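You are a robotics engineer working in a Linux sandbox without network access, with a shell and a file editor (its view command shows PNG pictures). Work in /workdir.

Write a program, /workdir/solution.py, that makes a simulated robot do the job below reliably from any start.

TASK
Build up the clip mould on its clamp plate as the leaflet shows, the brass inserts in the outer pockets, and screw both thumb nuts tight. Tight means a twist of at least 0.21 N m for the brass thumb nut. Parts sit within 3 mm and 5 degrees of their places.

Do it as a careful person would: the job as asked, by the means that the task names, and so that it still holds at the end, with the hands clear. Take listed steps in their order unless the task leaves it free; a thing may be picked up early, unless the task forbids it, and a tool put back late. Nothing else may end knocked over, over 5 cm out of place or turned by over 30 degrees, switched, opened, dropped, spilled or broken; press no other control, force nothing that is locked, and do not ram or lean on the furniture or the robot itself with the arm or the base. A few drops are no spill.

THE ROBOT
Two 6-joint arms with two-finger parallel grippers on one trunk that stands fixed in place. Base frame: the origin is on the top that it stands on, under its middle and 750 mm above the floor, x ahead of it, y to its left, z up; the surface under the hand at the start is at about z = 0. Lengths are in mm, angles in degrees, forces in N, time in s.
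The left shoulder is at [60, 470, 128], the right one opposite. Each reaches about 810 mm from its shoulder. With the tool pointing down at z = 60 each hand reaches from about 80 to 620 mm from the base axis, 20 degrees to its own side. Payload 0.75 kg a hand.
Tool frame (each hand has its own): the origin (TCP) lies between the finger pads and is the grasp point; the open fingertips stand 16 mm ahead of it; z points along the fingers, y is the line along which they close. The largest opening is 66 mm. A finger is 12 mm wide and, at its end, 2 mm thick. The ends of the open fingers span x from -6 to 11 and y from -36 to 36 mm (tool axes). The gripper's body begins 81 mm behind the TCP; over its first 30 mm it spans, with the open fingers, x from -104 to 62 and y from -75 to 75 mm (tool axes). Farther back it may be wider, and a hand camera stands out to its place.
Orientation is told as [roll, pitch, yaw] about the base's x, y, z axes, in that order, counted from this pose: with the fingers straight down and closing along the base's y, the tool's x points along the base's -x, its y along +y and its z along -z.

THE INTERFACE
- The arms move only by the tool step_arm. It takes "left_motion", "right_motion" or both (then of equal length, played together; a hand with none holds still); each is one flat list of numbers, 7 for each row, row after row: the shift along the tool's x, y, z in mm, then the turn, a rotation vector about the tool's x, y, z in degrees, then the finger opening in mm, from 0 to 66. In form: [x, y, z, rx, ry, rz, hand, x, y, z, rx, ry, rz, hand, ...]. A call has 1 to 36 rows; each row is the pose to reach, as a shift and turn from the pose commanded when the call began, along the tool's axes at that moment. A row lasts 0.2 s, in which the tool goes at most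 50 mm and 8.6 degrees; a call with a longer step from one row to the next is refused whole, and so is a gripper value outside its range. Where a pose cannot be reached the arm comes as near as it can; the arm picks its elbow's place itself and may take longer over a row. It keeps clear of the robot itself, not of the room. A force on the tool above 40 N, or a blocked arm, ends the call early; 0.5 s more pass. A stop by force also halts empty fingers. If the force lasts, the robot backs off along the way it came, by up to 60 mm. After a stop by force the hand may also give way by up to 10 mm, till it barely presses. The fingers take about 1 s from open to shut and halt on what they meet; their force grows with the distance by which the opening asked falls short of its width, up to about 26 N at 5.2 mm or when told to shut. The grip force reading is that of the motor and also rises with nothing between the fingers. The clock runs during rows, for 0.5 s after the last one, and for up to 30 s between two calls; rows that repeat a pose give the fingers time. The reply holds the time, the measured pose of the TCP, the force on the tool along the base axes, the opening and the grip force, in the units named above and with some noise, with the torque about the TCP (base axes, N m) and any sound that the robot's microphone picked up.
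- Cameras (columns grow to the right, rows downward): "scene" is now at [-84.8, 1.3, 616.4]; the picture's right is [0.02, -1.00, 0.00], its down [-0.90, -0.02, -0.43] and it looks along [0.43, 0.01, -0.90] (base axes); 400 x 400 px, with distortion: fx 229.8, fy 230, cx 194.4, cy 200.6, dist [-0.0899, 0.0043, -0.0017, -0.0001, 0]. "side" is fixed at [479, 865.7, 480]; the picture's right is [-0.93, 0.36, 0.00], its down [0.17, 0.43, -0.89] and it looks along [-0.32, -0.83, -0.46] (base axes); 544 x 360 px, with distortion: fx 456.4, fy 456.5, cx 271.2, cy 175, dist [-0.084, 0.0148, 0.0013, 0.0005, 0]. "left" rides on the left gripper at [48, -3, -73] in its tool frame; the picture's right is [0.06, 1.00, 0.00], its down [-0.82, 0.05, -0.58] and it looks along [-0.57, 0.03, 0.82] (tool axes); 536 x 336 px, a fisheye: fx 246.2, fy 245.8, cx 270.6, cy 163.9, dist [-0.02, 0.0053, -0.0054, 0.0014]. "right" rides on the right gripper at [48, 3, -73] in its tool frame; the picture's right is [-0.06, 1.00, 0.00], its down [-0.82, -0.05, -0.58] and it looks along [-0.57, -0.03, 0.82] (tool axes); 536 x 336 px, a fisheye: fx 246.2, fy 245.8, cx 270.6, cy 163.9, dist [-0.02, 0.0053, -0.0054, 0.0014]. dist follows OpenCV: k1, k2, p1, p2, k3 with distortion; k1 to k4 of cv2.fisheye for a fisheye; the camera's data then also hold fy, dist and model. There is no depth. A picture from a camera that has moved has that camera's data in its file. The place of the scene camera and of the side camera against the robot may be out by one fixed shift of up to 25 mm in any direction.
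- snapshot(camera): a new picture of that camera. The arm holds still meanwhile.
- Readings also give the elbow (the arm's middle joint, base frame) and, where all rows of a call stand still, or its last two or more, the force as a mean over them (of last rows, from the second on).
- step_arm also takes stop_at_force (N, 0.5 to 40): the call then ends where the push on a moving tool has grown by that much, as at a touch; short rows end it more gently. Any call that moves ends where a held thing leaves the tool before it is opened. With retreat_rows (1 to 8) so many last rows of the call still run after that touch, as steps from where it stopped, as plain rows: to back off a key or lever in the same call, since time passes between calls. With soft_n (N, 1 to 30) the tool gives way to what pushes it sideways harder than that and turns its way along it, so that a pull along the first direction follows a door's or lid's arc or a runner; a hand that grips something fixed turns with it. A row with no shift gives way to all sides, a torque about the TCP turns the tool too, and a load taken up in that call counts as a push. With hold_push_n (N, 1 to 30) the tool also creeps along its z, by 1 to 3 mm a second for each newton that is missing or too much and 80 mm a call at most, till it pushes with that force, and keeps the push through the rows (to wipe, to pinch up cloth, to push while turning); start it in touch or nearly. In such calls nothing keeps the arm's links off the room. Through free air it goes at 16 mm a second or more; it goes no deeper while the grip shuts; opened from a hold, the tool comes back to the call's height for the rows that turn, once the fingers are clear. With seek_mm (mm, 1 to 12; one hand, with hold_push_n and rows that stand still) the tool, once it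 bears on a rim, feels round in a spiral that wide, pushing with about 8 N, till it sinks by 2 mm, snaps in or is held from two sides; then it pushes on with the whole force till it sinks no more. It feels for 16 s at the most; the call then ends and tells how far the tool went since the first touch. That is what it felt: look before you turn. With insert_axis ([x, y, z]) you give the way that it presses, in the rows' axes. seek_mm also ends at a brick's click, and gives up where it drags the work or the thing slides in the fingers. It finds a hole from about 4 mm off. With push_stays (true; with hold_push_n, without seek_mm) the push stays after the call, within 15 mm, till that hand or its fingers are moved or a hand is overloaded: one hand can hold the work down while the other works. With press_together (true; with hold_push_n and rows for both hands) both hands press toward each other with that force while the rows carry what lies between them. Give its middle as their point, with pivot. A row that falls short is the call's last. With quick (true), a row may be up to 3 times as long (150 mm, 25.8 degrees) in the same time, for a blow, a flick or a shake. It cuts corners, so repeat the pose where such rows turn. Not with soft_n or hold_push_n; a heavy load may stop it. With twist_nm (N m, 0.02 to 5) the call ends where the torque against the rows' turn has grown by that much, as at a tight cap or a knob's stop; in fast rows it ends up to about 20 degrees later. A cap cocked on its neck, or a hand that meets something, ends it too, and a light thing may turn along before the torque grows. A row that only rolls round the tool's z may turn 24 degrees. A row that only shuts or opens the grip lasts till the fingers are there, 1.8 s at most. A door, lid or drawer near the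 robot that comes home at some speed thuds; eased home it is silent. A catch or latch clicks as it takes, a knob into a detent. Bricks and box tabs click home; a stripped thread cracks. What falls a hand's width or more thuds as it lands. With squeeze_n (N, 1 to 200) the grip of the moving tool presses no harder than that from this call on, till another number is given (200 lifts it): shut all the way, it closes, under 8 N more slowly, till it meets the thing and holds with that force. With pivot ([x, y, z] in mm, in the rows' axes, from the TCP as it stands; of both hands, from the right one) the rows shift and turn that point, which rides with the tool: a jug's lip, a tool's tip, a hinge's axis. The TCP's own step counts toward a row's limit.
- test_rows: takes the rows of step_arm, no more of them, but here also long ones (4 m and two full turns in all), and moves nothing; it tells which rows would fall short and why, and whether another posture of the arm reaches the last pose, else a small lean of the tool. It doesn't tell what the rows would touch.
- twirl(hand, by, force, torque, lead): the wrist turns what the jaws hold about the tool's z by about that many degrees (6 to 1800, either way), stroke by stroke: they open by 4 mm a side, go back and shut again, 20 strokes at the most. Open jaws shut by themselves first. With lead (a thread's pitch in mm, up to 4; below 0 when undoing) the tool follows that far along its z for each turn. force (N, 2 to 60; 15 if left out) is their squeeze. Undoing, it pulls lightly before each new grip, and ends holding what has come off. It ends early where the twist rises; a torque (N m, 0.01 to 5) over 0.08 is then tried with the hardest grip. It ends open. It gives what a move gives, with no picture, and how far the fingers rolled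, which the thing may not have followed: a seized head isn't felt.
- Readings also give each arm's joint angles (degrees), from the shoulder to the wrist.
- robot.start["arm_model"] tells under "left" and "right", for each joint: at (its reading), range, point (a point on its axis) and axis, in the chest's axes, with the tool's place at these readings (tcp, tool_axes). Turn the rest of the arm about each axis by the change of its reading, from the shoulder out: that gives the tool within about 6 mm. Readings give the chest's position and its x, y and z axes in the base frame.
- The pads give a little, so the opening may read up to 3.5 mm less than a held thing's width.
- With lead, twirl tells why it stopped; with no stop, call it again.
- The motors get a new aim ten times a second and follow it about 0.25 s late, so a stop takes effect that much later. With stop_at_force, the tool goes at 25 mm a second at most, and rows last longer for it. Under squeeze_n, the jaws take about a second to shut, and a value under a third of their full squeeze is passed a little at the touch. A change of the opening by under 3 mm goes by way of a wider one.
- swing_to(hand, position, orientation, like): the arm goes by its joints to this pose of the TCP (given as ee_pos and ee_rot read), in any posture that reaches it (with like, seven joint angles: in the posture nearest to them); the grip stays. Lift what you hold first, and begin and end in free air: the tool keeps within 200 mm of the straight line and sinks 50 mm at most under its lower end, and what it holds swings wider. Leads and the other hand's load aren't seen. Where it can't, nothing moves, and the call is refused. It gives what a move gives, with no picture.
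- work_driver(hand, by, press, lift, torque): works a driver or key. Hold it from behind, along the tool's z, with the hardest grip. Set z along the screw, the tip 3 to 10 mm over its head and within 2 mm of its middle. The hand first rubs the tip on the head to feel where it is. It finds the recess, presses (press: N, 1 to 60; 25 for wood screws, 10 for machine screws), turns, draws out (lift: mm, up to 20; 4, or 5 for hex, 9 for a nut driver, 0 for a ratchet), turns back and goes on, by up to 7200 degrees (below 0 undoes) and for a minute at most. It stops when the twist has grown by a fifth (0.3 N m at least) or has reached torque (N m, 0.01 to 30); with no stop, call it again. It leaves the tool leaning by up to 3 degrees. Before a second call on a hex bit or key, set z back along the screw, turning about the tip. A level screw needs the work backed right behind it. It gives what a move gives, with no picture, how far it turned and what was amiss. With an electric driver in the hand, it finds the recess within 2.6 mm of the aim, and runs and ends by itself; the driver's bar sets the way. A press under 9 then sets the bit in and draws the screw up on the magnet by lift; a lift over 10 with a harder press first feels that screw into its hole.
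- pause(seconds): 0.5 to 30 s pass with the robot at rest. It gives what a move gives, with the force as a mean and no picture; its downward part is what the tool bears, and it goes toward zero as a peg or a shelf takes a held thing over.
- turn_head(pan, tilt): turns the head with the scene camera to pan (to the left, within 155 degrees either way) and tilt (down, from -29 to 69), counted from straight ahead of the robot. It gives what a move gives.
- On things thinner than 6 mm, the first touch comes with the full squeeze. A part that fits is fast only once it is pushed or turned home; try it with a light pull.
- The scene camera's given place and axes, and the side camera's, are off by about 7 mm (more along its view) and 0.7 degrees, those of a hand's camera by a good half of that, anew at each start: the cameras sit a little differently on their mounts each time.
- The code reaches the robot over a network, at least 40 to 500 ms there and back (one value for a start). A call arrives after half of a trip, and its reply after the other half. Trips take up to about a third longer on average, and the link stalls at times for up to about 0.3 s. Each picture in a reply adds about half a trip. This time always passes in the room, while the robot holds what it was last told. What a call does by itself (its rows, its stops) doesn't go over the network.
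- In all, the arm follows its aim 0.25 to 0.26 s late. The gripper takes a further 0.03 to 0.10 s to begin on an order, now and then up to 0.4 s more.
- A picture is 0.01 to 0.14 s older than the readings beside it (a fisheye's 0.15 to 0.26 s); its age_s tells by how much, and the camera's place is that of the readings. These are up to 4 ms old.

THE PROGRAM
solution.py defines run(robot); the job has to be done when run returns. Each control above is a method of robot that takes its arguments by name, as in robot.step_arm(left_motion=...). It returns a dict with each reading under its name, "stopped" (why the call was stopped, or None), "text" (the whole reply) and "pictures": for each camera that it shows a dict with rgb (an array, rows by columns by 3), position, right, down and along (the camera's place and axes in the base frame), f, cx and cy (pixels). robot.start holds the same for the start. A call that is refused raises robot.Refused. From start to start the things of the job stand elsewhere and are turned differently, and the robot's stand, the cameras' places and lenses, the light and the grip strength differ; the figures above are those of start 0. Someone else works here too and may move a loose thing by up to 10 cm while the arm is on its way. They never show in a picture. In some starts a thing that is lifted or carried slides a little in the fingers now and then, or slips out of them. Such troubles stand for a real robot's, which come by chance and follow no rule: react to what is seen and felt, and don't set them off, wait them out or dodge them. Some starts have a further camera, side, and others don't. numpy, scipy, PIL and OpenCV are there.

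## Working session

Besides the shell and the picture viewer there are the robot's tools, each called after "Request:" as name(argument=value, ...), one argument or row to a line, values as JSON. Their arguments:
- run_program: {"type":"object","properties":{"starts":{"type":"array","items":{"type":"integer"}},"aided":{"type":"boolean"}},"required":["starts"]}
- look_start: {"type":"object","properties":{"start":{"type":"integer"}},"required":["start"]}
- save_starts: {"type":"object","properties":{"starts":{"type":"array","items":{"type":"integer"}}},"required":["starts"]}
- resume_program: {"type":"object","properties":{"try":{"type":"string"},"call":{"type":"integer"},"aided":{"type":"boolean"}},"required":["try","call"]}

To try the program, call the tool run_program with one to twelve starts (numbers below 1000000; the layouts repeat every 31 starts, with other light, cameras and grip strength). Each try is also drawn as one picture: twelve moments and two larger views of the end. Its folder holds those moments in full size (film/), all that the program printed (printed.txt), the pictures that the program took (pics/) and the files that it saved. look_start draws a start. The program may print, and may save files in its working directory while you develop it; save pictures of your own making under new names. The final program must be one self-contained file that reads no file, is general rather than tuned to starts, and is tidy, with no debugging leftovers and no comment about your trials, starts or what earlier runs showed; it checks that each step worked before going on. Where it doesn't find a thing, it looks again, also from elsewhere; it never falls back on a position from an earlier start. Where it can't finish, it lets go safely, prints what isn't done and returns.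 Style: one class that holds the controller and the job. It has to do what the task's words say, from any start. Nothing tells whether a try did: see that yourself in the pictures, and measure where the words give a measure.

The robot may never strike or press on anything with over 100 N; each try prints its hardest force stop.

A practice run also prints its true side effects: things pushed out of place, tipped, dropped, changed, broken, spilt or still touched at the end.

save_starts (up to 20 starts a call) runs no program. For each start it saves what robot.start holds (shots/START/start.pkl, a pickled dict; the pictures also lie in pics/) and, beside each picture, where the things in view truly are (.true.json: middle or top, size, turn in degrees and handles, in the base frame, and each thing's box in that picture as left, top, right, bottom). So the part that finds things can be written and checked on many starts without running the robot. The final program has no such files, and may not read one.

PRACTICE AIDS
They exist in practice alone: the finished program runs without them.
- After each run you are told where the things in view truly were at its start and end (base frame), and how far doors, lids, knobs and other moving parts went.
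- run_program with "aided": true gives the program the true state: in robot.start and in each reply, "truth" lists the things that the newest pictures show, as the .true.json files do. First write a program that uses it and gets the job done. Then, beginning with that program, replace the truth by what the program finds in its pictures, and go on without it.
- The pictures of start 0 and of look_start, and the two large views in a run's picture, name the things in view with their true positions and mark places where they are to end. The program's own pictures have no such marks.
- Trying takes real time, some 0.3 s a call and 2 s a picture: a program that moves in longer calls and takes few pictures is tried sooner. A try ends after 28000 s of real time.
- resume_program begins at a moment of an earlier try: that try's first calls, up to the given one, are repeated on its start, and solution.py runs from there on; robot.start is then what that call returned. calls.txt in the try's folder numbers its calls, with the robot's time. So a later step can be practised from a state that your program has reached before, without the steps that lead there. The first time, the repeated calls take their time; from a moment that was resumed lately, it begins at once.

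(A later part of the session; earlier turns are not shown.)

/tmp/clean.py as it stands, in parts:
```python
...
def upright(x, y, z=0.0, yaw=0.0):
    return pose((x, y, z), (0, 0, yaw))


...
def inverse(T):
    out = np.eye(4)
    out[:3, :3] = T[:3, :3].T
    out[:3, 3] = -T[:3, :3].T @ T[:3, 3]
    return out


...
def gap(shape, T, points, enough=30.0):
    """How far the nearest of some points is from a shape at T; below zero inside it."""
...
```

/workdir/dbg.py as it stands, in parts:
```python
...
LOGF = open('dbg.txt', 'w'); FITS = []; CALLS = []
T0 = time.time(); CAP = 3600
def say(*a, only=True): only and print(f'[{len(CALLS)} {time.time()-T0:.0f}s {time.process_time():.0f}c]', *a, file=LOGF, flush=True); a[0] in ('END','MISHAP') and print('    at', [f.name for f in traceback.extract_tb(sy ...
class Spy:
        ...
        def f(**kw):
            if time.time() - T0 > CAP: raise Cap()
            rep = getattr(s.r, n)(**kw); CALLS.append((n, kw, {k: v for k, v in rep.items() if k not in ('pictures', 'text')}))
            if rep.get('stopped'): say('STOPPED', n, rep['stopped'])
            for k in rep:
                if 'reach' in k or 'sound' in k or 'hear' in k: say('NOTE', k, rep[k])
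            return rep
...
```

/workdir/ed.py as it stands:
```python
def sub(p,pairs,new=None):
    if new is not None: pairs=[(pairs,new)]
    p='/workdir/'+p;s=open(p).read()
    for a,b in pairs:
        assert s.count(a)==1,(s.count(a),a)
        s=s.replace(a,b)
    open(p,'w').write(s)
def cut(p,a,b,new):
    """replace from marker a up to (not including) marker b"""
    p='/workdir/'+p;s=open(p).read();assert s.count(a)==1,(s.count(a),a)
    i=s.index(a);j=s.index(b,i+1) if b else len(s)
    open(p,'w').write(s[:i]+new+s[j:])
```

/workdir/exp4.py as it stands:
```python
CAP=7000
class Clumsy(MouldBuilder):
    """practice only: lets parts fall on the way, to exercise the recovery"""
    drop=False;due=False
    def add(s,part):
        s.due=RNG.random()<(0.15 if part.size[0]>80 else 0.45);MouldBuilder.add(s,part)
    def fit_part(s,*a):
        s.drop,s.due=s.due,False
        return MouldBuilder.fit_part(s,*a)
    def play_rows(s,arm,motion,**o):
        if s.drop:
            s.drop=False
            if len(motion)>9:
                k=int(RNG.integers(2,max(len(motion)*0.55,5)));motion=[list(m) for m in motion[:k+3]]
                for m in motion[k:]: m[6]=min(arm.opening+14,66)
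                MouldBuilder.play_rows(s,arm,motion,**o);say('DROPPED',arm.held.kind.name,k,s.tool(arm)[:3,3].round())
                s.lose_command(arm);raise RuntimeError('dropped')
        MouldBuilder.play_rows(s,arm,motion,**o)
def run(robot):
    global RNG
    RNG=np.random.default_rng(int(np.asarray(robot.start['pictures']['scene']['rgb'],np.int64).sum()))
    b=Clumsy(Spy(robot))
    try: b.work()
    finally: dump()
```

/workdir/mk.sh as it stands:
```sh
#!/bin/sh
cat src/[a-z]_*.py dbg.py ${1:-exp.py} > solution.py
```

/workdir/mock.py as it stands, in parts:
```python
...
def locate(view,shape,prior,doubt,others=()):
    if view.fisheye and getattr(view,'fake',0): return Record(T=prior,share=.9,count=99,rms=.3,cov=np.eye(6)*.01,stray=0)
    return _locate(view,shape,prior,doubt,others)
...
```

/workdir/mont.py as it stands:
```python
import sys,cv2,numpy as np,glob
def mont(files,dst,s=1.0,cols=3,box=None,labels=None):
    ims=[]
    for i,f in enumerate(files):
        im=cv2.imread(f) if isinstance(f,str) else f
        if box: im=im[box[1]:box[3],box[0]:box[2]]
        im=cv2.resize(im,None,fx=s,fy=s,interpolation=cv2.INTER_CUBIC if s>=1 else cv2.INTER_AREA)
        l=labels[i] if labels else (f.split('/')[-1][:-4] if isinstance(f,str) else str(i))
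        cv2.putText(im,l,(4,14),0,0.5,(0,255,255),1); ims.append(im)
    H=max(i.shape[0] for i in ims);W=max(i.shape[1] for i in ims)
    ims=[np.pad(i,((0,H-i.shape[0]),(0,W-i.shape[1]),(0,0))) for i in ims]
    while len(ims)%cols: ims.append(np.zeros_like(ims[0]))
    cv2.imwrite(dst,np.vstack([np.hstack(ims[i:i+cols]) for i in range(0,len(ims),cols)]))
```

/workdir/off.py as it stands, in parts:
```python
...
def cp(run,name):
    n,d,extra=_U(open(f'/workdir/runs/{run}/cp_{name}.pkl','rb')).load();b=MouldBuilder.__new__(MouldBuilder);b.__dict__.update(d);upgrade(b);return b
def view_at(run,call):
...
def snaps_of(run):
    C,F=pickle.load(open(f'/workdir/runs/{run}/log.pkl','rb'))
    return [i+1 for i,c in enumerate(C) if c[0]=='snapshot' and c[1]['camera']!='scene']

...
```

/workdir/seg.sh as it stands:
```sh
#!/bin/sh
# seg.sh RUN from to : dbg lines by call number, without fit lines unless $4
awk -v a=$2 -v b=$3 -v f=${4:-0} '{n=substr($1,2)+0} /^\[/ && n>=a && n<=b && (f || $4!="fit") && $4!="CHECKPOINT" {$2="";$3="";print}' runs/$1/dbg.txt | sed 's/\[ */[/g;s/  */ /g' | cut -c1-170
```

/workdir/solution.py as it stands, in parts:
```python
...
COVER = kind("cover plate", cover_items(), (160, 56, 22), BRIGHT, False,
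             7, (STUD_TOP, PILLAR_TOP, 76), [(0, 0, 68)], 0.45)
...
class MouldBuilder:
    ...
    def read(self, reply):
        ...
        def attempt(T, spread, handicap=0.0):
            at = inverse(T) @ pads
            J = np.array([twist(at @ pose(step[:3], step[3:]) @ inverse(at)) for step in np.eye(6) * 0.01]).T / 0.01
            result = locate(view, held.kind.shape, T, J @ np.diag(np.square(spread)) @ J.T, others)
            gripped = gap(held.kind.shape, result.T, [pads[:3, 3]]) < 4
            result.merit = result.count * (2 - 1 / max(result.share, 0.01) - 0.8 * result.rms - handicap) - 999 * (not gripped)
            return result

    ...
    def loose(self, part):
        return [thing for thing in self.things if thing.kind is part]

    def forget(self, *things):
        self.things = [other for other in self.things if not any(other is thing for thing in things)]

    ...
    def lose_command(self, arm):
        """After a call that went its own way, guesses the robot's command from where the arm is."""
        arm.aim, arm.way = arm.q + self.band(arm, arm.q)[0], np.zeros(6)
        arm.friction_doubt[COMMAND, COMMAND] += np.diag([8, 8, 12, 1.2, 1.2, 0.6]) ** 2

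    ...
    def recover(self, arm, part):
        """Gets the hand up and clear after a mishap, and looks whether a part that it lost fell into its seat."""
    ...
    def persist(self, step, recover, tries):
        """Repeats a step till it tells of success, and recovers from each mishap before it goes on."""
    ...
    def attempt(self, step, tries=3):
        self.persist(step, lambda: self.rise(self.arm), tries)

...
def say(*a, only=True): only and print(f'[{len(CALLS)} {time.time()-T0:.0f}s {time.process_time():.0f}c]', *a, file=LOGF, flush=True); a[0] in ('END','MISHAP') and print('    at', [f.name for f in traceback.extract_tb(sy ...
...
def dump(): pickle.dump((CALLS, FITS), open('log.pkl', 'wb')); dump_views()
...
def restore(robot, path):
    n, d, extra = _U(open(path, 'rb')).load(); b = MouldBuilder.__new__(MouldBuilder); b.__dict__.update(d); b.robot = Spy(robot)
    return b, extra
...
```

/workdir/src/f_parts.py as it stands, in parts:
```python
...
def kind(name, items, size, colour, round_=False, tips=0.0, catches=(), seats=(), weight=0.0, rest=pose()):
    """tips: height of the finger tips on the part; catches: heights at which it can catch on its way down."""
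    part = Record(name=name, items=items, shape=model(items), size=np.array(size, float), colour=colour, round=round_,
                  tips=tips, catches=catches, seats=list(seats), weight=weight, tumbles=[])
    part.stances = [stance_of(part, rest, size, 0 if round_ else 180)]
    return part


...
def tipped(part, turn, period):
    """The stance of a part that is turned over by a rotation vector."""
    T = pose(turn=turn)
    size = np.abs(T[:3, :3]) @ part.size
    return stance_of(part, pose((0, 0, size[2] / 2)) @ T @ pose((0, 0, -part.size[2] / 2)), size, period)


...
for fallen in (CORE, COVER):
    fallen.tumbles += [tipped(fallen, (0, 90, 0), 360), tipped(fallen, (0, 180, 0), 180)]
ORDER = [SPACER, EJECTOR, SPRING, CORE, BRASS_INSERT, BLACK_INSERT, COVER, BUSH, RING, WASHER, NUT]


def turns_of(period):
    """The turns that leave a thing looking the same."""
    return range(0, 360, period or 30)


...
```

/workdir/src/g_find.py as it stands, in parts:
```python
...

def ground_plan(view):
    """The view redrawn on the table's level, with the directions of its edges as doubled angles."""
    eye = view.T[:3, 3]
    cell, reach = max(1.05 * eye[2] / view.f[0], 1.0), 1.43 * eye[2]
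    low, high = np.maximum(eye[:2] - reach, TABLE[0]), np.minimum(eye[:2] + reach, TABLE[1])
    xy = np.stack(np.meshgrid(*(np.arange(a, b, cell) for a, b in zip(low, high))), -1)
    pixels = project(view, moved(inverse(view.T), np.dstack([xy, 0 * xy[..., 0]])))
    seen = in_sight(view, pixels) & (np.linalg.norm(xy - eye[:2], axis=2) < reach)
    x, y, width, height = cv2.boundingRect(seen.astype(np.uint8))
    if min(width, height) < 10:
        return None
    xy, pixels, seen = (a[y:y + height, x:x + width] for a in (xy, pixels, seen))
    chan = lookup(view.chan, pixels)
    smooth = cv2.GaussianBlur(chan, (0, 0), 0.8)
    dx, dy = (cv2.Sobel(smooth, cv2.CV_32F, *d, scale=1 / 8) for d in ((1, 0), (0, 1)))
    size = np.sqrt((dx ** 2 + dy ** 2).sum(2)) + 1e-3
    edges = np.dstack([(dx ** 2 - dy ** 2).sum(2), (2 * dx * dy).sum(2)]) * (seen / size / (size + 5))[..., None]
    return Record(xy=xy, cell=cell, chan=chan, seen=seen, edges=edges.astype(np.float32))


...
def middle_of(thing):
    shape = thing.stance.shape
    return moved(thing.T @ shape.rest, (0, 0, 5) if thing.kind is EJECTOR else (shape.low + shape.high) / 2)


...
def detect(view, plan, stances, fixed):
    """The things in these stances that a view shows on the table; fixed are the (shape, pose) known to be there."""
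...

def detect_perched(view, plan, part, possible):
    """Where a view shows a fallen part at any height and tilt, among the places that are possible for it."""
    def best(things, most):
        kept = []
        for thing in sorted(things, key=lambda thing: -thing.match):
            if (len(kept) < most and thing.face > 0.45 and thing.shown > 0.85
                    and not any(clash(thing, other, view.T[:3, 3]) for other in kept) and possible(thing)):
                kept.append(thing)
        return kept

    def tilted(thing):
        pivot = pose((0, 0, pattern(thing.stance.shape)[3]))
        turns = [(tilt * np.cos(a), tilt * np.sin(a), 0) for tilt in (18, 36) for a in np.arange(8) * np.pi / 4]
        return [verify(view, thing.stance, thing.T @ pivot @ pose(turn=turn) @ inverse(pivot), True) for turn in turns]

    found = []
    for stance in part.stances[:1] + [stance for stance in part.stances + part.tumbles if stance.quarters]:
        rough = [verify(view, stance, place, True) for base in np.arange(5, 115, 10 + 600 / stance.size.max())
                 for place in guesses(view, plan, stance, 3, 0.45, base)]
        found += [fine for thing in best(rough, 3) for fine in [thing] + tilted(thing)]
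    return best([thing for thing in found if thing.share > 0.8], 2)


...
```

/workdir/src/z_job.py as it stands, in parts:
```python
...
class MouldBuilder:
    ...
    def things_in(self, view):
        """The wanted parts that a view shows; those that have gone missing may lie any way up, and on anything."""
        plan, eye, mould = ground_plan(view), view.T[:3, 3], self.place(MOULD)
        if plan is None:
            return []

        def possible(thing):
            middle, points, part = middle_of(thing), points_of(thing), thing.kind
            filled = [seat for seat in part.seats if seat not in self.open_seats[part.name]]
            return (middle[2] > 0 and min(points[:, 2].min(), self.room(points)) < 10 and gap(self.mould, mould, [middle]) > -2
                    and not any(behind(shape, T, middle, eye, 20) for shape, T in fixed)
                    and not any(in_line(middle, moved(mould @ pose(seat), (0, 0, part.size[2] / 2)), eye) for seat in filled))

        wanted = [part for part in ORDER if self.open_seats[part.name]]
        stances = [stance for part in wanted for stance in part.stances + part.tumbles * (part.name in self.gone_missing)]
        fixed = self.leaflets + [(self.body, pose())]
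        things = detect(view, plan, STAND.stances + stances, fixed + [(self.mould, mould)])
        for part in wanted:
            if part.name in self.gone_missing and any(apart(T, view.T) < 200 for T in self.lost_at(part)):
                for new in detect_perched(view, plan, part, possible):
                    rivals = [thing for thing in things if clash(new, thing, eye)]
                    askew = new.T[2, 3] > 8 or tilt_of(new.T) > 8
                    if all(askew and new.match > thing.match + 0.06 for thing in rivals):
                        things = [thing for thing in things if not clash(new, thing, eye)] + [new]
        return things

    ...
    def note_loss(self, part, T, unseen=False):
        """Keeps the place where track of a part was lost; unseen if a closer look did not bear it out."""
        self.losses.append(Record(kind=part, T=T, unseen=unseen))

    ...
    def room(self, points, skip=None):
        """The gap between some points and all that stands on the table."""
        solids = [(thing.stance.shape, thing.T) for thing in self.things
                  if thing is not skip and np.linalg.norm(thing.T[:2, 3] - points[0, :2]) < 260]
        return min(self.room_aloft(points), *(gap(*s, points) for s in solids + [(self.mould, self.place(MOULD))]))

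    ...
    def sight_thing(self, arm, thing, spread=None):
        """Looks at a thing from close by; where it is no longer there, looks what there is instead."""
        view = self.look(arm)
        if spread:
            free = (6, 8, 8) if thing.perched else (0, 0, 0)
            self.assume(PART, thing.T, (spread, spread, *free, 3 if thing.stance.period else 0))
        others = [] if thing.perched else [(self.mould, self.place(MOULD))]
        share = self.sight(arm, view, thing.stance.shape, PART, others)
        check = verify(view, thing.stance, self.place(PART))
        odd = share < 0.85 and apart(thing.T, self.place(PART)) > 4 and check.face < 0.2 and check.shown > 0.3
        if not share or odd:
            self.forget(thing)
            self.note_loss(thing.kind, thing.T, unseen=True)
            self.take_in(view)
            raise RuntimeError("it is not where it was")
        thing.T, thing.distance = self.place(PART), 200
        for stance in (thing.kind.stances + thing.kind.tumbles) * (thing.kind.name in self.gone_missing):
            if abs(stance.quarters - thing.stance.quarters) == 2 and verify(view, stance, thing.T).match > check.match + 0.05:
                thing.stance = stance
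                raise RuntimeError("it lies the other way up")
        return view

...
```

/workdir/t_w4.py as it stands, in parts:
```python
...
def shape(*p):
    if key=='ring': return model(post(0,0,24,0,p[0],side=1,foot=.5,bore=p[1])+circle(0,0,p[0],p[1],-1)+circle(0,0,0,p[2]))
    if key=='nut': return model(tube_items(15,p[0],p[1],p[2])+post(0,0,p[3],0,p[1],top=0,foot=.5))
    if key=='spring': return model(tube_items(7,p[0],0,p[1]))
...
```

```bash
cd /workdir && ./seg.sh 031_start106 400 445 | head -70; sed -i 's/CAP = 3600/CAP = 6500/' dbg.py; grep -n 'twists' runs/031_start10[67]/dbg.txt | cut -c1-220
```

```text
[400 down [0.66 -0.15 0.05 -0.14 -0.01 -0.08]
[401 in hand [0.1 0. -0.2 -0. -0. 0. ] 0.88 0.23 n 21 1
[401 seen True [0.61 -0.16 0.2 -0.12 -0.01 -0.09]
[405 inspect washer 0.97 54 [-0.27 0.09 1.06 -0.44 0.69 0. ]
[405 ===== thumb nut
[405 plan thumb nut right [255. -345.] cost 0.0 w 30.0 lean 0 turn 30 (-66.0, 0, 104.5) q 0
[408 plan thumb nut right [257. -346.] cost 0.0 w 30.0 lean 0 turn 30 (-66.0, 0, 104.5) q 0
[411 gripping at [0.6 -0.21 0.38 -0.01 0.22 0.12]
[412 opening 29.0 30.0
[414 MISHAP RuntimeError('it has slipped out')
[415 STOPPED step_arm stopped in row 1 (right hand): the held thing left the tool; the commanded pose is now the measured one
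[415 MISHAP RuntimeError('stopped in row 1 (right hand): the held thing left the tool; the commanded pose is now the measured one')
[418 plan thumb nut right [198. -325.] cost 0.0 w 30.0 lean 0 turn 30 (-66.0, 0, 104.5) q 0
[420 plan thumb nut right [197. -325.] cost 0.0 w 30.0 lean 0 turn 30 (-66.0, 0, 104.5) q 0
[423 gripping at [0.02 -0.91 -0.68 -0.08 -0.06 0.08]
[424 opening 29.0 30.0
[426 in hand [-0.2 0.1 -0.5 0.1 -0.2 -0. ] 0.89 0.35 n 61 2
[426 held [2.99 -0.28 23.12 0.02 -0.15 0.01] seating 0.1 turn 330 best 0.0 right
[428 in hand [0.2 -0. -0.3 0. -0.1 -0. ] 0.86 0.36 n 58 2
[428 seen 0.8542523345366799 [-0.6 -0.89 23.91 -0.12 -0.22 -0.11]
[430 in hand [0.1 0. -0. 0. -0. 0. ] 0.85 0.32 n 57 2
[430 seen 0.8597701041101838 [-0.25 -0.35 13.13 -0.12 -0.25 -0.01]
[430 settled [-0.25 -0.35 13.13 -0.12 -0.25 -0.01]
[431 at 7.800000000000011 [0.31 -0.26 4.01 -0.13 -0.25 0.03]
[432 down [-0.27 -0.19 -0.93 0.01 -0.19 0.04]
[433 in hand [-0. -0. 0.1 0. -0. -0. ] 0.81 0.36 n 55 1
[433 seen True [-0.11 -0.24 -1.14 -0.02 -0.25 0.04]
[437 inspect thumb nut 0.92 75 [-0.37 0.04 -0.54 -0.17 -0.35 -0. ]
[437 ===== thumb nut
[437 plan thumb nut right [255. -343.] cost 5.0 w 30.0 lean 0 turn 30 (66.0, 0, 104.5) q 0
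[439 plan thumb nut right [255. -343.] cost 5.0 w 30.0 lean 0 turn 30 (66.0, 0, 104.5) q 0
[442 gripping at [-0.11 0.89 0.04 -0.09 0.11 0.17]
[443 opening 29.0 30.0
[445 in hand [-0.1 0.1 -0.8 0.1 -0.3 0. ] 0.90 0.34 n 61 2
[445 held [3.17 -0.31 22.12 -0.04 0.12 0.02] seating inf turn 0 best 0.0 left
[445 relay [1.03 120. 40. 120. ] 0
runs/031_start106/dbg.txt:507:[564 2800s 205c] twists [0.04 0.04 0.04 0.06 0.04 0.04 0.06 0.05 0.07 0.09 0.1  0.1  0.06 0.06 0.08 0.08 0.02 0.04 0.08 0.01 0.03 0.05 0.05 0.06 0.01 0.04 0.03 0.08 0.04 0.01 0.05 0.08 0.12 
runs/031_start106/dbg.txt:538:[659 3141s 207c] twists [0.01 0.   0.   0.06 0.07 0.01 0.07 0.04 0.04 0.06 0.07 0.01 0.08 0.05 0.04 0.07 0.05 0.06 0.07 0.06 0.05 0.08 0.03 0.06 0.08 0.1  0.1  0.07 0.09 0.09 0.05 0.09 0.05 
runs/031_start107/dbg.txt:508:[593 3136s 200c] twists [0.05 0.08 0.05 0.05 0.05 0.09 0.05 0.07 0.05 0.06 0.08 0.03 0.04 0.01 0.04 0.05 0.06 0.04 0.04 0.03 0.02 0.04 0.02 0.05 0.03 0.04 0.05 0.09 0.03 0.05 0.06 0.06 0.02 
runs/031_start107/dbg.txt:539:[686 3534s 201c] twists [ 0.09  0.03  0.06  0.   -0.01  0.02  0.04  0.05  0.06  0.04  0.02  0.02  0.04  0.03 -0.02  0.07  0.05  0.04  0.05  0.09  0.03  0.03  0.01  0.1   0.07  0.05 -0.01  0.
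runs/031_start107/dbg.txt:544:[701 3603s 201c] twists [0.24 0.26 0.31 0.36 0.36 0.43]
```

```bash
cd /workdir && python - <<'EOF'
s=open('exp4.py').read()
s=s.replace('CAP=7000','CAP=6000')
s=s.replace('''def run(robot):
    global RNG
''','''def resumed(robot):
    b,_=restore(robot,'/workdir/runs/031_start106/cp_black0.pkl');b.read(robot.start)
    for a in b.arms: b.lose_command(a)
    b.arm=arm=min(b.arms,key=lambda a:a.T_read[2,3]);say('arm',arm.name,arm.T_read[:3,3],arm.opening)
    b.forget(*b.loose(COVER));arm.held=Record(kind=COVER,mishaps=0)
    try:
        b.persist(lambda:True,None,1);b.recover(arm,COVER);b.add(COVER);b.attempt(b.clear_hands)
    finally: dump()
def run(robot):
    if robot.start['clock']>100: return resumed(robot)
    global RNG
''')
open('exp5.py','w').write(s)
EOF
./mk.sh exp5.py && python -c "import ast;ast.parse(open('solution.py').read())"
```

```text
(no output)
```

Request:
resume_program(
  try="029_start106",
  call=304,
)

```text
start 106: the program crashed; ended at 2077 s after 145 calls; force stops 0; side effects: none; picture: runs/032_start106/film.png
truly, at the start (base frame, mm): blue spacer block middle [309.0, 17.0, 17.0], turned 26.0 degrees; yellow return spring middle [111.0, 47.0, 12.0], turned 5.0 degrees; thick black washer middle [354.0, -161.0, 16.0], turned -67.0 degrees; blue spacer block middle [57.0, 203.0, 17.0], turned 151.0 degrees; yellow return spring middle [311.0, 146.0, 12.0], turned 166.0 degrees; thick black washer middle [394.0, -257.0, 16.0], turned -67.0 degrees; red ejector plate middle [255.0, 284.0, 29.0], turned -15.0 degrees; pocketed core plate middle [406.0, 291.0, 9.0], turned -87.0 degrees; brass core insert middle [278.0, -173.0, 8.0], turned -137.0 degrees; black core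 insert middle [314.0, -78.0, 8.0], turned -131.0 degrees; black core insert middle [172.0, -258.0, 8.0], turned -69.0 degrees; brass core insert middle [287.0, -227.0, 8.0], turned -104.0 degrees; cavity cover plate middle [411.0, -24.0, 11.0], turned -78.0 degrees; copper sprue bush middle [136.0, -167.0, 12.0], turned 64.0 degrees; steel locating ring middle [370.0, -420.0, 5.0], turned 29.0 degrees; brass thumb nut middle [196.0, -327.0, 9.0], turned 168.0 degrees
truly, at the end (base frame, mm): blue spacer block middle [215.0, 66.0, 33.0], turned 90.0 degrees; yellow return spring middle [236.0, 0.0, 38.0], turned -70.0 degrees; thick black washer middle [354.0, -161.0, 16.0], turned -67.0 degrees; blue spacer block middle [215.0, -66.0, 33.0], turned -90.0 degrees; thick black washer middle [394.0, -257.0, 16.0], turned -67.0 degrees; red ejector plate middle [215.0, 0.0, 45.0], turned -90.0 degrees; pocketed core plate middle [215.0, 0.0, 59.0], turned -90.0 degrees; brass core insert middle [215.0, -41.0, 68.0], turned -90.0 degrees; black core insert middle [215.0, 17.0, 68.0], turned -90.0 degrees; black core insert middle [215.0, -17.0, 68.0], turned -90.0 degrees; brass core insert middle [215.0, 41.0, 68.0], turned -90.0 degrees; cavity cover plate middle [398.0, -84.0, 80.0], turned 90.0 degrees; copper sprue bush middle [136.0, -167.0, 12.0], turned 64.0 degrees; steel locating ring middle [370.0, -420.0, 5.0], turned 29.0 degrees; brass thumb nut middle [196.0, -327.0, 9.0], turned 168.0 degrees; brass thumb nut middle [255.0, -348.0, 9.0], turned -106.0 degrees
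Traceback (most recent call last):
  File "solution.py", line 2049, in run
    if robot.start['clock']>100: return resumed(robot)
                                        ~~~~~~~^^^^^^^
  File "solution.py", line 2046, in resumed
    b.persist(lambda:True,None,1);b.recover(arm,COVER);b.add(COVER);b.attempt(b.clear_hands)
                                                       ~~~~~^^^^^^^
  File "solution.py", line 1844, in add
    self.persist(step, lambda: self.recover(self.arm, part), 16)
    ~~~~~~~~~~~~^^^^^^^^^^^^^^^^^^^^^^^^^^^^^^^^^^^^^^^^^^^^^^^^
  File "solution.py", line 1825, in persist
    if step():
       ~~~~^^
  File "solution.py", line 1840, in step
    self.fetch(part)
    ~~~~~~~~~~^^^^^^
  File "solution.py", line 1573, in fetch
    self.seek(part)
    ~~~~~~~~~^^^^^^
  File "solution.py", line 1437, in seek
    self.look_at(T[:2, 3], lambda: self.loose(part))
    ~~~~~~~~~~~~^^^^^^^^^^^^^^^^^^^^^^^^^^^^^^^^^^^^
  File "solution.py", line 1421, in look_at
    self.look_from(arm, self.viewpoint(arm, point, z, turn))
    ~~~~~~~~~~~~~~^^^^^^^^^^^^^^^^^^^^^^^^^^^^^^^^^^^^^^^^^^
  File "solution.py", line 1427, in look_from
    self.travel(arm, T)
    ~~~~~~~~~~~^^^^^^^^
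  File "solution.py", line 1313, in travel
    self.follow(arm, path + way + (self.straight(arm, goal, 30, last) if goal[2, 3] < z else []), hold=3)
    ~~~~~~~~~~~^^^^^^^^^^^^^^^^^^^^^^^^^^^^^^^^^^^^^^^^^^^^^^^^^^^^^^^^^^^^^^^^^^^^^^^^^^^^^^^^^^^^^^^^^^
  File "solution.py", line 1221, in follow
    self.send(arm, aims + aims[-1:] * hold, **options)
    ~~~~~~~~~^^^^^^^^^^^^^^^^^^^^^^^^^^^^^^^^^^^^^^^^^
  File "solution.py", line 1178, in send
    self.play_rows(arm, motion, **options)
    ~~~~~~~~~~~~~~^^^^^^^^^^^^^^^^^^^^^^^^
  File "solution.py", line 1181, in play_rows
    self.read(self.robot.step_arm(**{arm.name + "_motion": np.ravel(motion).tolist()}, **options))
              ~~~~~~~~~~~~~~~~~~~^^^^^^^^^^^^^^^^^^^^^^^^^^^^^^^^^^^^^^^^^^^^^^^^^^^^^^^^^^^^^^^^
  File "solution.py", line 1979, in f
    if time.time() - T0 > CAP: raise Cap()
                               ^^^^^^^^^^^
<run_path>.Cap
```

```bash
cd /workdir && grep -v '  fit' runs/032_start106/dbg.txt | cut -c1-170 | head -90
```

```text
[0 1003s 1c] arm right [293.3   6.2 182.1] 0.0
[6 1116s 97c] MISHAP RuntimeError('no hand can get at it')
    at ['persist', 'step', 'fetch', 'plan']
[9 1269s 192c] plan cover plate left [354.  66.] cost 55.1 w 56.0 lean 0 turn 180 (0, 0, 68) q 2
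[11 1424s 300c] plan cover plate left [354.  66.] cost 55.1 w 56.0 lean 0 turn 180 (0, 0, 68) q 2
[14 1478s 300c] gripping at [-0.31 -1.06  0.08  0.18 -0.23  0.03]
[15 1483s 300c] opening 56.0 56.0
[17 1493s 300c] in hand [ 0.4 -0.  -0.6 -0.2 -0.1 -0. ] 0.97 0.28 n 136 2
[17 1493s 300c] held [  -3.57    0.01    0.22    0.12 -179.94   -0.1 ] seating inf turn 0 best 0.3 left
[17 1494s 301c] relay [ 12.37 360.    60.   300.  ] 2
[19 1510s 302c] in hand [ 0.   0.  -0.  -0.2 -0.   0. ] 0.98 0.30 n 138 2
[21 1522s 302c] set down [ 0.28  0.23 -0.35  0.15 -0.14  0.07]
[24 1535s 302c] plan cover plate right [360.  60.] cost 41.5 w 56.0 lean 45 turn 0 (0, 0, 68) q 2
[27 1685s 439c] plan cover plate right [361.  60.] cost 41.5 w 56.0 lean 45 turn 0 (0, 0, 68) q 2
[33 1731s 439c] gripping at [ 0.09 -0.42  0.51  0.15  0.14  0.35]
[34 1734s 439c] opening 56.0 56.0
[36 1742s 439c] in hand [ 0.7 -0.  -0.2  0.   0.1 -0.2] 0.94 0.42 n 156 2
[36 1742s 439c] held [ -10.57   -0.1     5.74    0.17 -135.2    -0.24] seating inf turn 0 best 0.3 left
[36 1743s 440c] relay [ 23.88 400.   -80.    90.  ] 1
[39 1778s 441c] in hand [-0.4  0.1 -0.3 -0.   0.1 -0.1] 0.77 0.27 n 130 15
[41 1790s 441c] set down [-0.02  1.09 -0.16  0.04 -0.14  0.22]
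[44 1795s 442c] plan cover plate left [399. -80.] cost 16.5 w 56.0 lean 45 turn 0 (0, 0, 68) q 1
[47 1891s 519c] MISHAP RuntimeError('it is not where it was')
    at ['persist', 'step', 'fetch', 'sight_thing']
[64 2808s 1149c] plan cover plate left [211.  84.] cost 11.9 w 56.0 lean 45 turn 0 (0, 0, 68) q 1
[66 2948s 1245c] MISHAP RuntimeError('it is not where it was')
    at ['persist', 'step', 'fetch', 'sight_thing']
[67 2987s 1245c] plan cover plate right [206.  54.] cost 25.7 w 56.0 lean 45 turn 0 (0, 0, 68) q 1
[71 3070s 1306c] MISHAP RuntimeError('it is not where it was')
    at ['persist', 'step', 'fetch', 'sight_thing']
[78 3340s 1488c] plan cover plate right [223.  51.] cost 17.5 w 56.0 lean 45 turn 0 (0, 0, 68) q 1
[82 3436s 1540c] MISHAP RuntimeError('it is not where it was')
    at ['persist', 'step', 'fetch', 'sight_thing']
[87 3565s 1613c] plan cover plate left [196.  81.] cost 20.3 w 56.0 lean 45 turn 0 (0, 0, 68) q 1
[89 3680s 1691c] plan cover plate left [193.  80.] cost 43.0 w 56.0 lean 45 turn 0 (0, 0, 68) q 1
[94 3791s 1756c] MISHAP RuntimeError('it is not where it was')
    at ['persist', 'step', 'fetch', 'sight_thing']
[108 4528s 2263c] plan cover plate left [219.  34.] cost 13.1 w 56.0 lean 45 turn 0 (0, 0, 68) q 1
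[112 4657s 2337c] MISHAP RuntimeError('it is not where it was')
    at ['persist', 'step', 'fetch', 'sight_thing']
[113 4689s 2338c] plan cover plate right [224.  31.] cost 16.6 w 56.0 lean 45 turn 0 (0, 0, 68) q 1
[117 4785s 2414c] MISHAP RuntimeError('it is not where it was')
    at ['persist', 'step', 'fetch', 'sight_thing']
[123 5042s 2608c] plan cover plate left [229.  36.] cost 15.1 w 56.0 lean 45 turn 0 (0, 0, 68) q 1
[126 5147s 2682c] MISHAP RuntimeError('it is not where it was')
    at ['persist', 'step', 'fetch', 'sight_thing']
[133 5637s 3030c] plan cover plate left [205.  80.] cost 12.9 w 56.0 lean 45 turn 0 (0, 0, 68) q 1
[135 5794s 3142c] MISHAP RuntimeError('it is not where it was')
    at ['persist', 'step', 'fetch', 'sight_thing']
[136 5831s 3142c] plan cover plate right [197.  52.] cost 26.4 w 56.0 lean 45 turn 0 (0, 0, 68) q 1
[140 5918s 3203c] MISHAP RuntimeError('it is not where it was')
    at ['persist', 'step', 'fetch', 'sight_thing']
```

View /workdir/runs/032_start106/film.png

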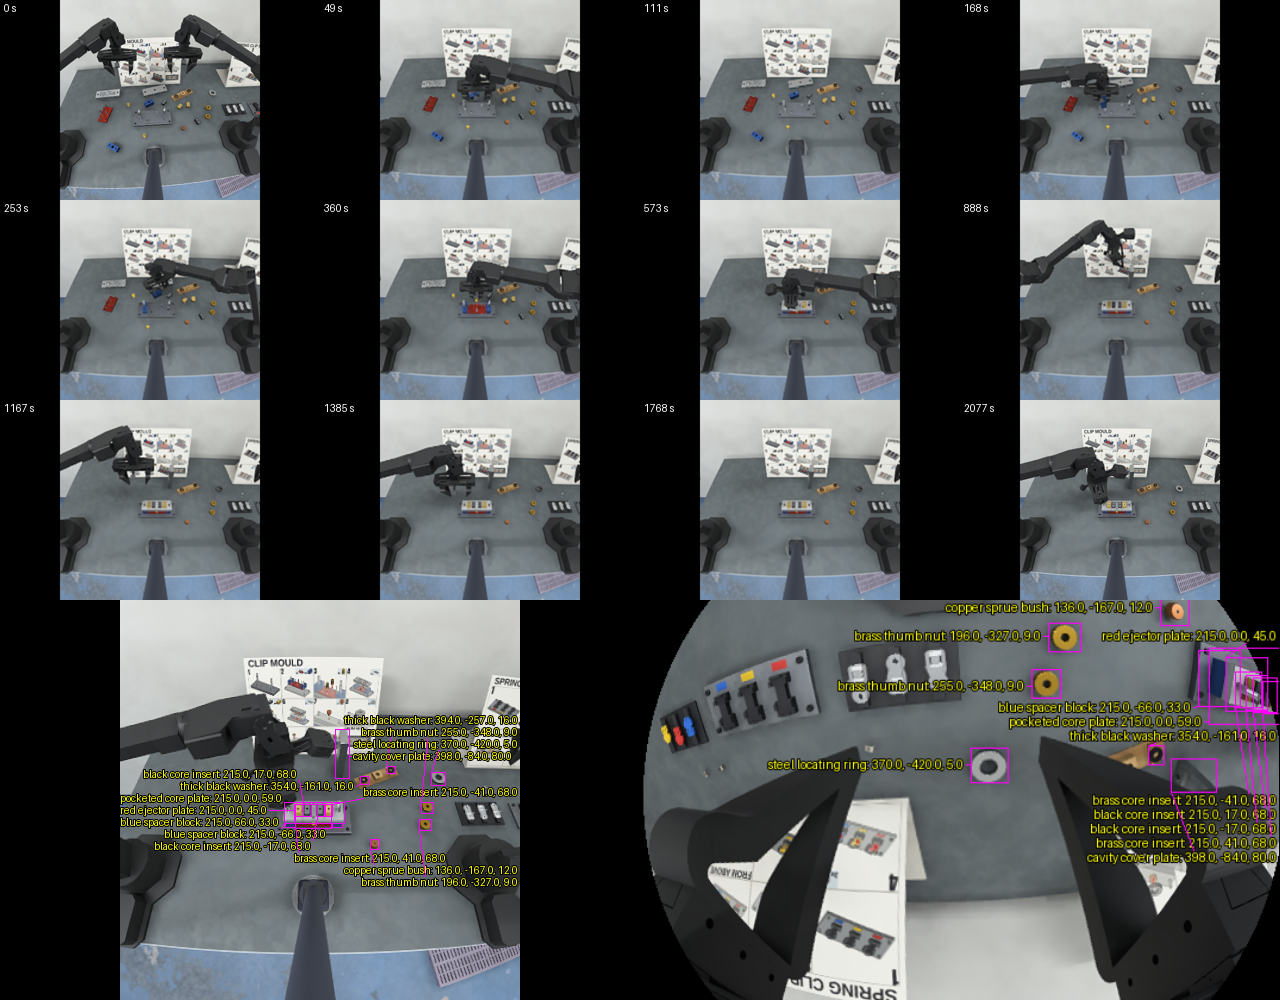

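```bash
cd /workdir && ./seg.sh 032_start106 36 48 1; cat ov.py | head -30; python ov.py 032_start106 39,47 2>&1 | tail -3
```

```text
[36 in hand [0.7 -0. -0.2 0. 0.1 -0.2] 0.94 0.42 n 156 2
[36 held [-10.57 -0.1 5.74 0.17 -135.2 -0.24] seating inf turn 0 best 0.3 left
[36 relay [23.88 400. -80. 90. ] 1
[39 in hand [-0.4 0.1 -0.3 -0. 0.1 -0.1] 0.77 0.27 n 130 15
[41 set down [-0.02 1.09 -0.16 0.04 -0.14 0.22]
[44 plan cover plate left [399. -80.] cost 16.5 w 56.0 lean 45 turn 0 (0, 0, 68) q 1
[47 fit 546 moved [-1.2 0.7 -0.2 0.1 -0. 0.1] share 0.40 n 80 rms 0.41 stray 0.3
[47 MISHAP RuntimeError('it is not where it was')
# overlay fits: python ov.py RUN [from to] [scale]
import sys,pickle,glob,cv2,numpy as np
from mont import mont
run=sorted(glob.glob(f'/workdir/runs/{sys.argv[1]}*'))[0]
CALLS,FITS=pickle.load(open(run+'/log.pkl','rb'))
sel=[int(x) for x in sys.argv[2].split(',')] if len(sys.argv)>2 and sys.argv[2]!='all' else None
s=float(sys.argv[3]) if len(sys.argv)>3 else 1.5
box=[int(x) for x in sys.argv[4].split(',')] if len(sys.argv)>4 else (90,0,450,260)
cols=int(sys.argv[5]) if len(sys.argv)>5 else 3
fs={int(f.split('/')[-1].split('_')[0]):f for f in glob.glob(run+'/pics/*.png')}
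snaps=[i+1 for i,c in enumerate(CALLS) if c[0]=='snapshot'];keys=sorted(k for k in fs if k>0)[-len(snaps):]
ims=[];lab=[]
for n,k in zip(snaps,keys):
    if sel and not (n in sel if len(sel)!=2 else sel[0]<=n<=sel[1]): continue
    im=cv2.imread(fs[k]);im=(255*(im/255.)**.8).astype(np.uint8);im=cv2.resize(im,None,fx=s,fy=s,interpolation=cv2.INTER_CUBIC)
    ff=[f for f in FITS if f[0]==n]
    if len(ff)>5: ff=[max(ff[:-1],key=lambda f:f[4]),ff[-1]]
    for j,f in enumerate(ff if len(sys.argv)<7 else []):
        for p in f[1]: cv2.circle(im,tuple(int(round(x*16)) for x in (p+.5)*s-.5),10,[(0,255,0),(255,0,255),(255,255,0),(0,128,255)][j%4],-1,cv2.LINE_AA,4)
    ims.append(im[int(box[1]*s):int(box[3]*s),int(box[0]*s):int(box[2]*s)].copy());lab.append(str(n))
mont(ims,'/workdir/v/a.png',1,cols,labels=lab)
```

```bash
cd /workdir && python ov.py 032_start106 39,47,66,71 1.4 0,0,536,336 2
```

```text
(no output)
```

View /workdir/v/a.png

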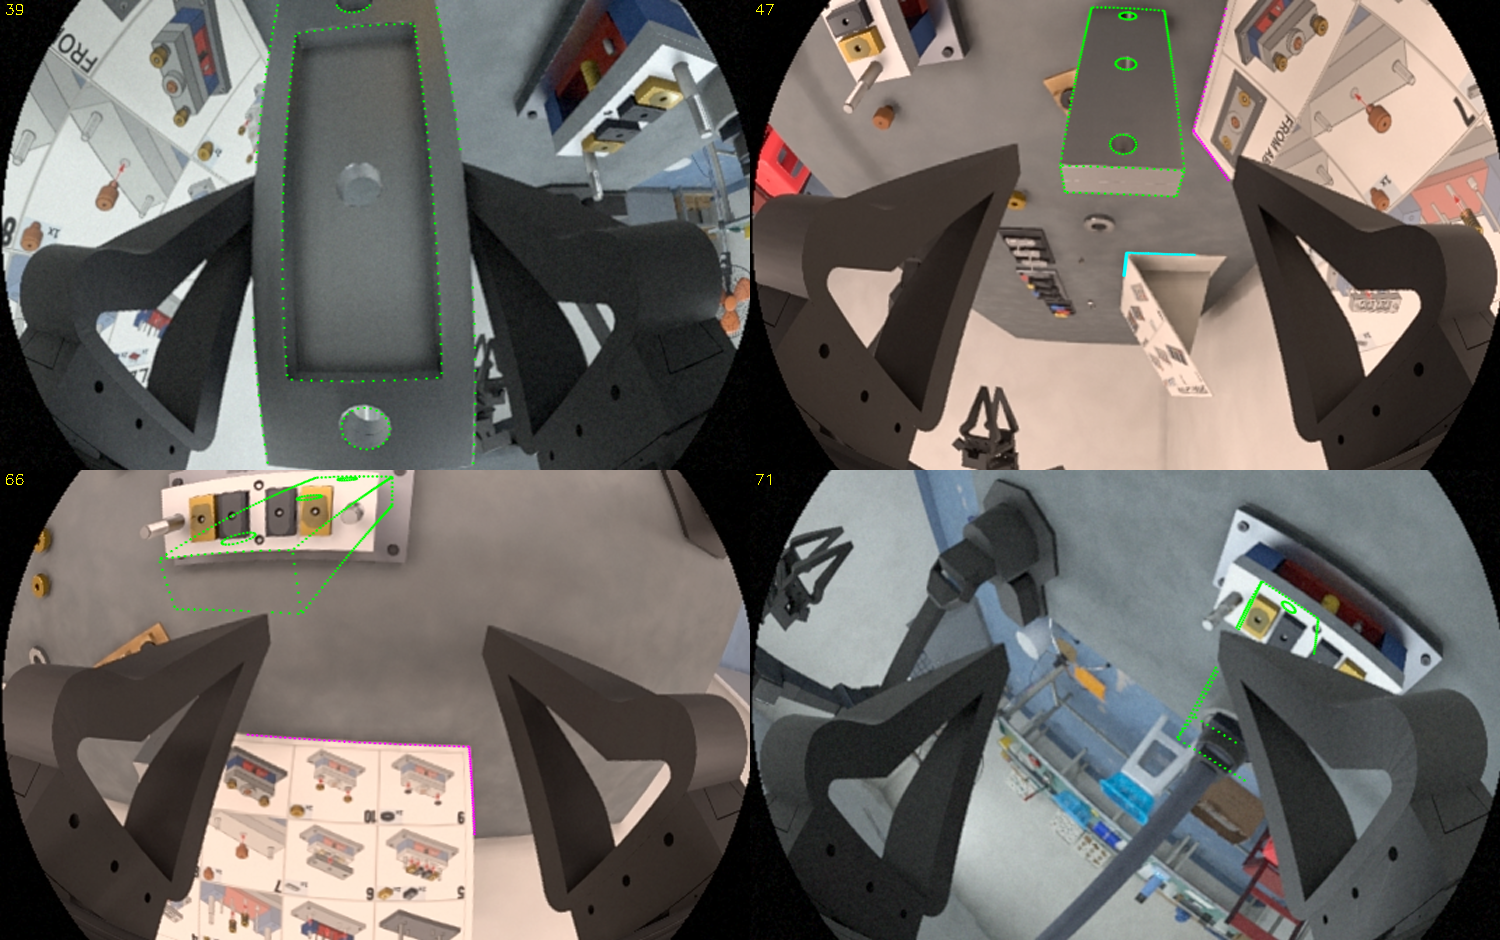

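```bash
cd /workdir && cat > e1.py <<'EOF'
from ed import *
sub('src/f_parts.py','''    fallen.tumbles += [tipped(fallen, (0, 90, 0), 360), tipped(fallen, (0, 180, 0), 180)]
''','''    fallen.tumbles += [tipped(fallen, (0, 90, 0), 360), tipped(fallen, (0, 180, 0), 180)]
    fallen.tumbles[0].shape.edges[:, 9] = 0     # on end, a plate may be darker than the mat
''')
sub('src/g_find.py',[('def ground_plan(view):','def ground_plan(view, finest=1.0):'),
('max(1.05 * eye[2] / view.f[0], 1.0)','max(1.05 * eye[2] / view.f[0], finest)'),
('def detect_perched(view, plan, part, possible):','def detect_perched(view, part, possible):'),
('''    found = []
    for stance in part.stances[:1] + [stance for stance in part.stances + part.tumbles if stance.quarters]:
''','''    plan, found = ground_plan(view, part.size.max() / 45), []
    fallen = [stance for stance in part.stances + part.tumbles if stance.quarters and stance.size[2] < 60]
    for stance in part.stances[:1] + fallen if plan else ():
'''),
('np.arange(5, 115, 10 + 600 / stance.size.max())','np.arange(5, 115, 12 + 600 / stance.size.max())')])
sub('src/z_job.py',[('detect_perched(view, plan, part, possible)','detect_perched(view, part, possible)'),
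('''            return (middle[2] > 0 and min(points[:, 2].min(), self.room(points)) < 10 and gap(self.mould, mould, [middle]) > -2
''','''            return (middle[2] > 0 and min(points[:, 2].min(), self.room(points)) < 10
                    and gap(self.mould, mould, [middle]) > -2 and gap(self.mould, mould, points) > -10
''')])
EOF
PYTHONPATH=. python e1.py; cat > t_flip.py <<'EOF'
from off import *
cv2.setNumThreads(1)
def one(n):
    b=cp('031_start106','black0');b.forget(*b.loose(COVER));b.gone_missing={COVER.name};v=view_at('032_start106',n);b.note_loss(COVER,v.T)
    t0=time.time();plan=ground_plan(v);detect(v,plan,COVER.stances+COVER.tumbles,[]);t1=time.time()
    th=[t for t in b.things_in(v) if t.kind is COVER]
    s=f'{n} {v.T[:3,3].round()} plain {t1-t0:.1f} all {time.time()-t1:.1f}s '+str([(t.perched,t.stance.quarters,middle_of(t).round(),round(t.match,2)) for t in th])
    if n==47:
        r=locate(v,COVER.tumbles[0].shape,inverse(v.T)@upright(399,-80,0,90),(9,9,1,1,1,3));s+=f' share {r.share:.2f}'
    return s
from multiprocessing import Pool
print(snaps_of('032_start106')[:30])
with Pool(2) as p:
    for r in p.imap(one,snaps_of('032_start106')[:22]): print(r,flush=True)
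EOF
time timeout 400 python t_flip.py
```

```text
[6, 9, 11, 13, 17, 19, 27, 29, 36, 39, 47, 51, 53, 55, 58, 60, 62, 64, 66, 71, 76, 78, 82, 87, 89, 92, 94, 97, 99, 101]
6 [258.  70. 278.] plain 11.1 all 14.6s []
9 [301. 141. 279.] plain 7.2 all 12.5s [(False, 2, array([354.,  66.,  11.]), 0.89)]
11 [318.  89. 215.] plain 5.8 all 10.3s []
13 [319.  87. 124.] plain 2.7 all 3.4s []
17 [319.  90. 127.] plain 2.6 all 3.4s []
19 [339.  93. 171.] plain 4.4 all 6.5s []
27 [396.  12. 239.] plain 13.5 all 19.3s [(False, 1, array([384.,  29.,  80.]), 0.79)]
29 [382.  36. 126.] plain 3.0 all 3.7s [(False, 2, array([361.,  60.,  11.]), 0.77)]
36 [383.  36. 125.] plain 3.0 all 3.9s []
39 [ 390. -177.  177.] plain 2.9 all 4.6s []
47 [396.  52. 254.] plain 7.4 all 11.6s [] share 0.87
51 [ 344. -129.  277.] plain 7.3 all 12.3s []
53 [ 416. -165.  329.] plain 7.1 all 11.7s []
55 [314. -57. 323.] plain 5.8 all 11.3s []
58 [319.  48. 271.] plain 8.5 all 13.4s []
60 [274.  27. 315.] plain 8.6 all 13.4s [(False, 1, array([399., -81.,  80.]), 0.72)]
62 [354.  81. 317.] plain 6.6 all 12.3s []
64 [303. 139. 276.] plain 8.5 all 15.1s []
66 [199.  83. 305.] plain 10.0 all 15.8s []
71 [391.  16. 280.] plain 3.4 all 7.6s []
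76 [182. 118. 279.] plain 10.9 all 16.0s []
78 [125.  66. 329.] plain 5.7 all 12.2s []
real	3m11.352s
user	6m16.207s
sys	0m0.737s
```

```bash
cd /workdir && cat > e1.py <<'EOF'
from ed import *
sub('src/f_parts.py','''def turns_of(period):''','''def after_fall(part):
    """The stances in which a part may come to rest when it falls."""
    return [stance for stance in part.stances + part.tumbles if stance.size[2] < 60]


def turns_of(period):''')
sub('src/g_find.py','''    fallen = [stance for stance in part.stances + part.tumbles if stance.quarters and stance.size[2] < 60]
    for stance in part.stances[:1] + fallen if plan else ():
''','''    for stance in part.stances[:1] + [stance for stance in after_fall(part) if stance.quarters] if plan else ():
''')
sub('src/z_job.py',[('''        stances = [stance for part in wanted for stance in part.stances + part.tumbles * (part.name in self.gone_missing)]
''','''        stances = [stance for part in wanted
                   for stance in (after_fall(part) if part.name in self.gone_missing else part.stances)]
'''),('''        for stance in (thing.kind.stances + thing.kind.tumbles) * (thing.kind.name in self.gone_missing):
''','''        for stance in after_fall(thing.kind) if thing.kind.name in self.gone_missing else ():
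''')])
sub('exp5.py',[('CAP=6000','CAP=5000'),("    b,_=restore(","    global CAP;CAP=time.time()-T0+1100\n    b,_=restore(")])
EOF
PYTHONPATH=. python e1.py; time python t_per.py 26 0 8; ./mk.sh exp5.py
```

```text
26 533 cam [ 406. -262.  208.] 1.3s true (386, -224, 16)
     True q0 [ 389. -223.   10.] tilt [-40.  -1.] share 0.84 match 0.68 face 0.75
26 536 cam [ 330. -260.  271.] 1.3s true (386, -224, 16)
     True q0 [ 390. -225.   10.] tilt [-30.  -5.] share 0.81 match 0.70 face 0.70
26 538 cam [ 392. -306.  321.] 1.0s true (386, -224, 16)
26 540 cam [ 317. -185.  321.] 1.1s true (386, -224, 16)
     True q0 [ 390. -224.   10.] tilt [ 16. -20.] share 0.90 match 0.80 face 0.75
0 443 cam [ 373. -229.  273.] 2.2s true (459, -282, 17)
     True q0 [ 461. -282.   14.] tilt [14. 28.] share 0.93 match 0.80 face 0.88
0 445 cam [ 436. -269.  331.] 1.7s true (459, -282, 17)
0 447 cam [ 352. -155.  331.] 1.4s true (459, -282, 17)
     True q0 [ 462. -284.   10.] tilt [14. 28.] share 0.86 match 0.72 face 0.92
8 76 cam [277.  99. 279.] 13.5s true (329, 3, 50)
     True q0 [339.  61.  39.] tilt [-0. -0.] share 1.00 match 0.91 face 0.92
8 78 cam [228.  36. 325.] 11.0s true (329, 3, 50)
     True q0 [339.  61.  37.] tilt [-0.  0.] share 0.98 match 0.85 face 0.96
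8 80 cam [352. 109. 328.] 7.7s true (329, 3, 50)
     True q0 [338.  59.  34.] tilt [-5.  0.] share 0.98 match 0.90 face 0.93
real	0m37.792s
user	0m41.812s
sys	0m0.383s
```

Request:
resume_program(
  try="029_start106",
  call=304,
)

```text
start 106: the program ran to its end; ended at 901 s after 101 calls; force stops 0; side effects: none; picture: runs/033_start106/film.png
truly, at the start (base frame, mm): blue spacer block middle [309.0, 17.0, 17.0], turned 26.0 degrees; yellow return spring middle [111.0, 47.0, 12.0], turned 5.0 degrees; thick black washer middle [354.0, -161.0, 16.0], turned -67.0 degrees; blue spacer block middle [57.0, 203.0, 17.0], turned 151.0 degrees; yellow return spring middle [311.0, 146.0, 12.0], turned 166.0 degrees; thick black washer middle [394.0, -257.0, 16.0], turned -67.0 degrees; red ejector plate middle [255.0, 284.0, 29.0], turned -15.0 degrees; pocketed core plate middle [406.0, 291.0, 9.0], turned -87.0 degrees; brass core insert middle [278.0, -173.0, 8.0], turned -137.0 degrees; black core insert middle [314.0, -78.0, 8.0], turned -131.0 degrees; black core insert middle [172.0, -258.0, 8.0], turned -69.0 degrees; brass core insert middle [287.0, -227.0, 8.0], turned -104.0 degrees; cavity cover plate middle [411.0, -24.0, 11.0], turned -78.0 degrees; copper sprue bush middle [136.0, -167.0, 12.0], turned 64.0 degrees; steel locating ring middle [370.0, -420.0, 5.0], turned 29.0 degrees; brass thumb nut middle [196.0, -327.0, 9.0], turned 168.0 degrees
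truly, at the end (base frame, mm): blue spacer block middle [215.0, 66.0, 33.0], turned 90.0 degrees; thick black washer middle [354.0, -161.0, 16.0], turned -67.0 degrees; blue spacer block middle [215.0, -66.0, 33.0], turned -90.0 degrees; yellow return spring middle [196.0, -1.0, 38.0], turned 46.0 degrees; thick black washer middle [394.0, -257.0, 16.0], turned -67.0 degrees; red ejector plate middle [215.0, 0.0, 45.0], turned -90.0 degrees; pocketed core plate middle [215.0, 0.0, 59.0], turned -90.0 degrees; brass core insert middle [215.0, -41.0, 68.0], turned -90.0 degrees; black core insert middle [215.0, 17.0, 68.0], turned -90.0 degrees; black core insert middle [215.0, -17.0, 68.0], turned -90.0 degrees; brass core insert middle [215.0, 41.0, 68.0], turned -90.0 degrees; cavity cover plate middle [215.0, 0.0, 79.0], turned -90.0 degrees; copper sprue bush middle [136.0, -167.0, 12.0], turned 64.0 degrees; steel locating ring middle [370.0, -420.0, 5.0], turned 29.0 degrees; brass thumb nut middle [196.0, -327.0, 9.0], turned 168.0 degrees; brass thumb nut middle [255.0, -348.0, 9.0], turned -106.0 degrees
```

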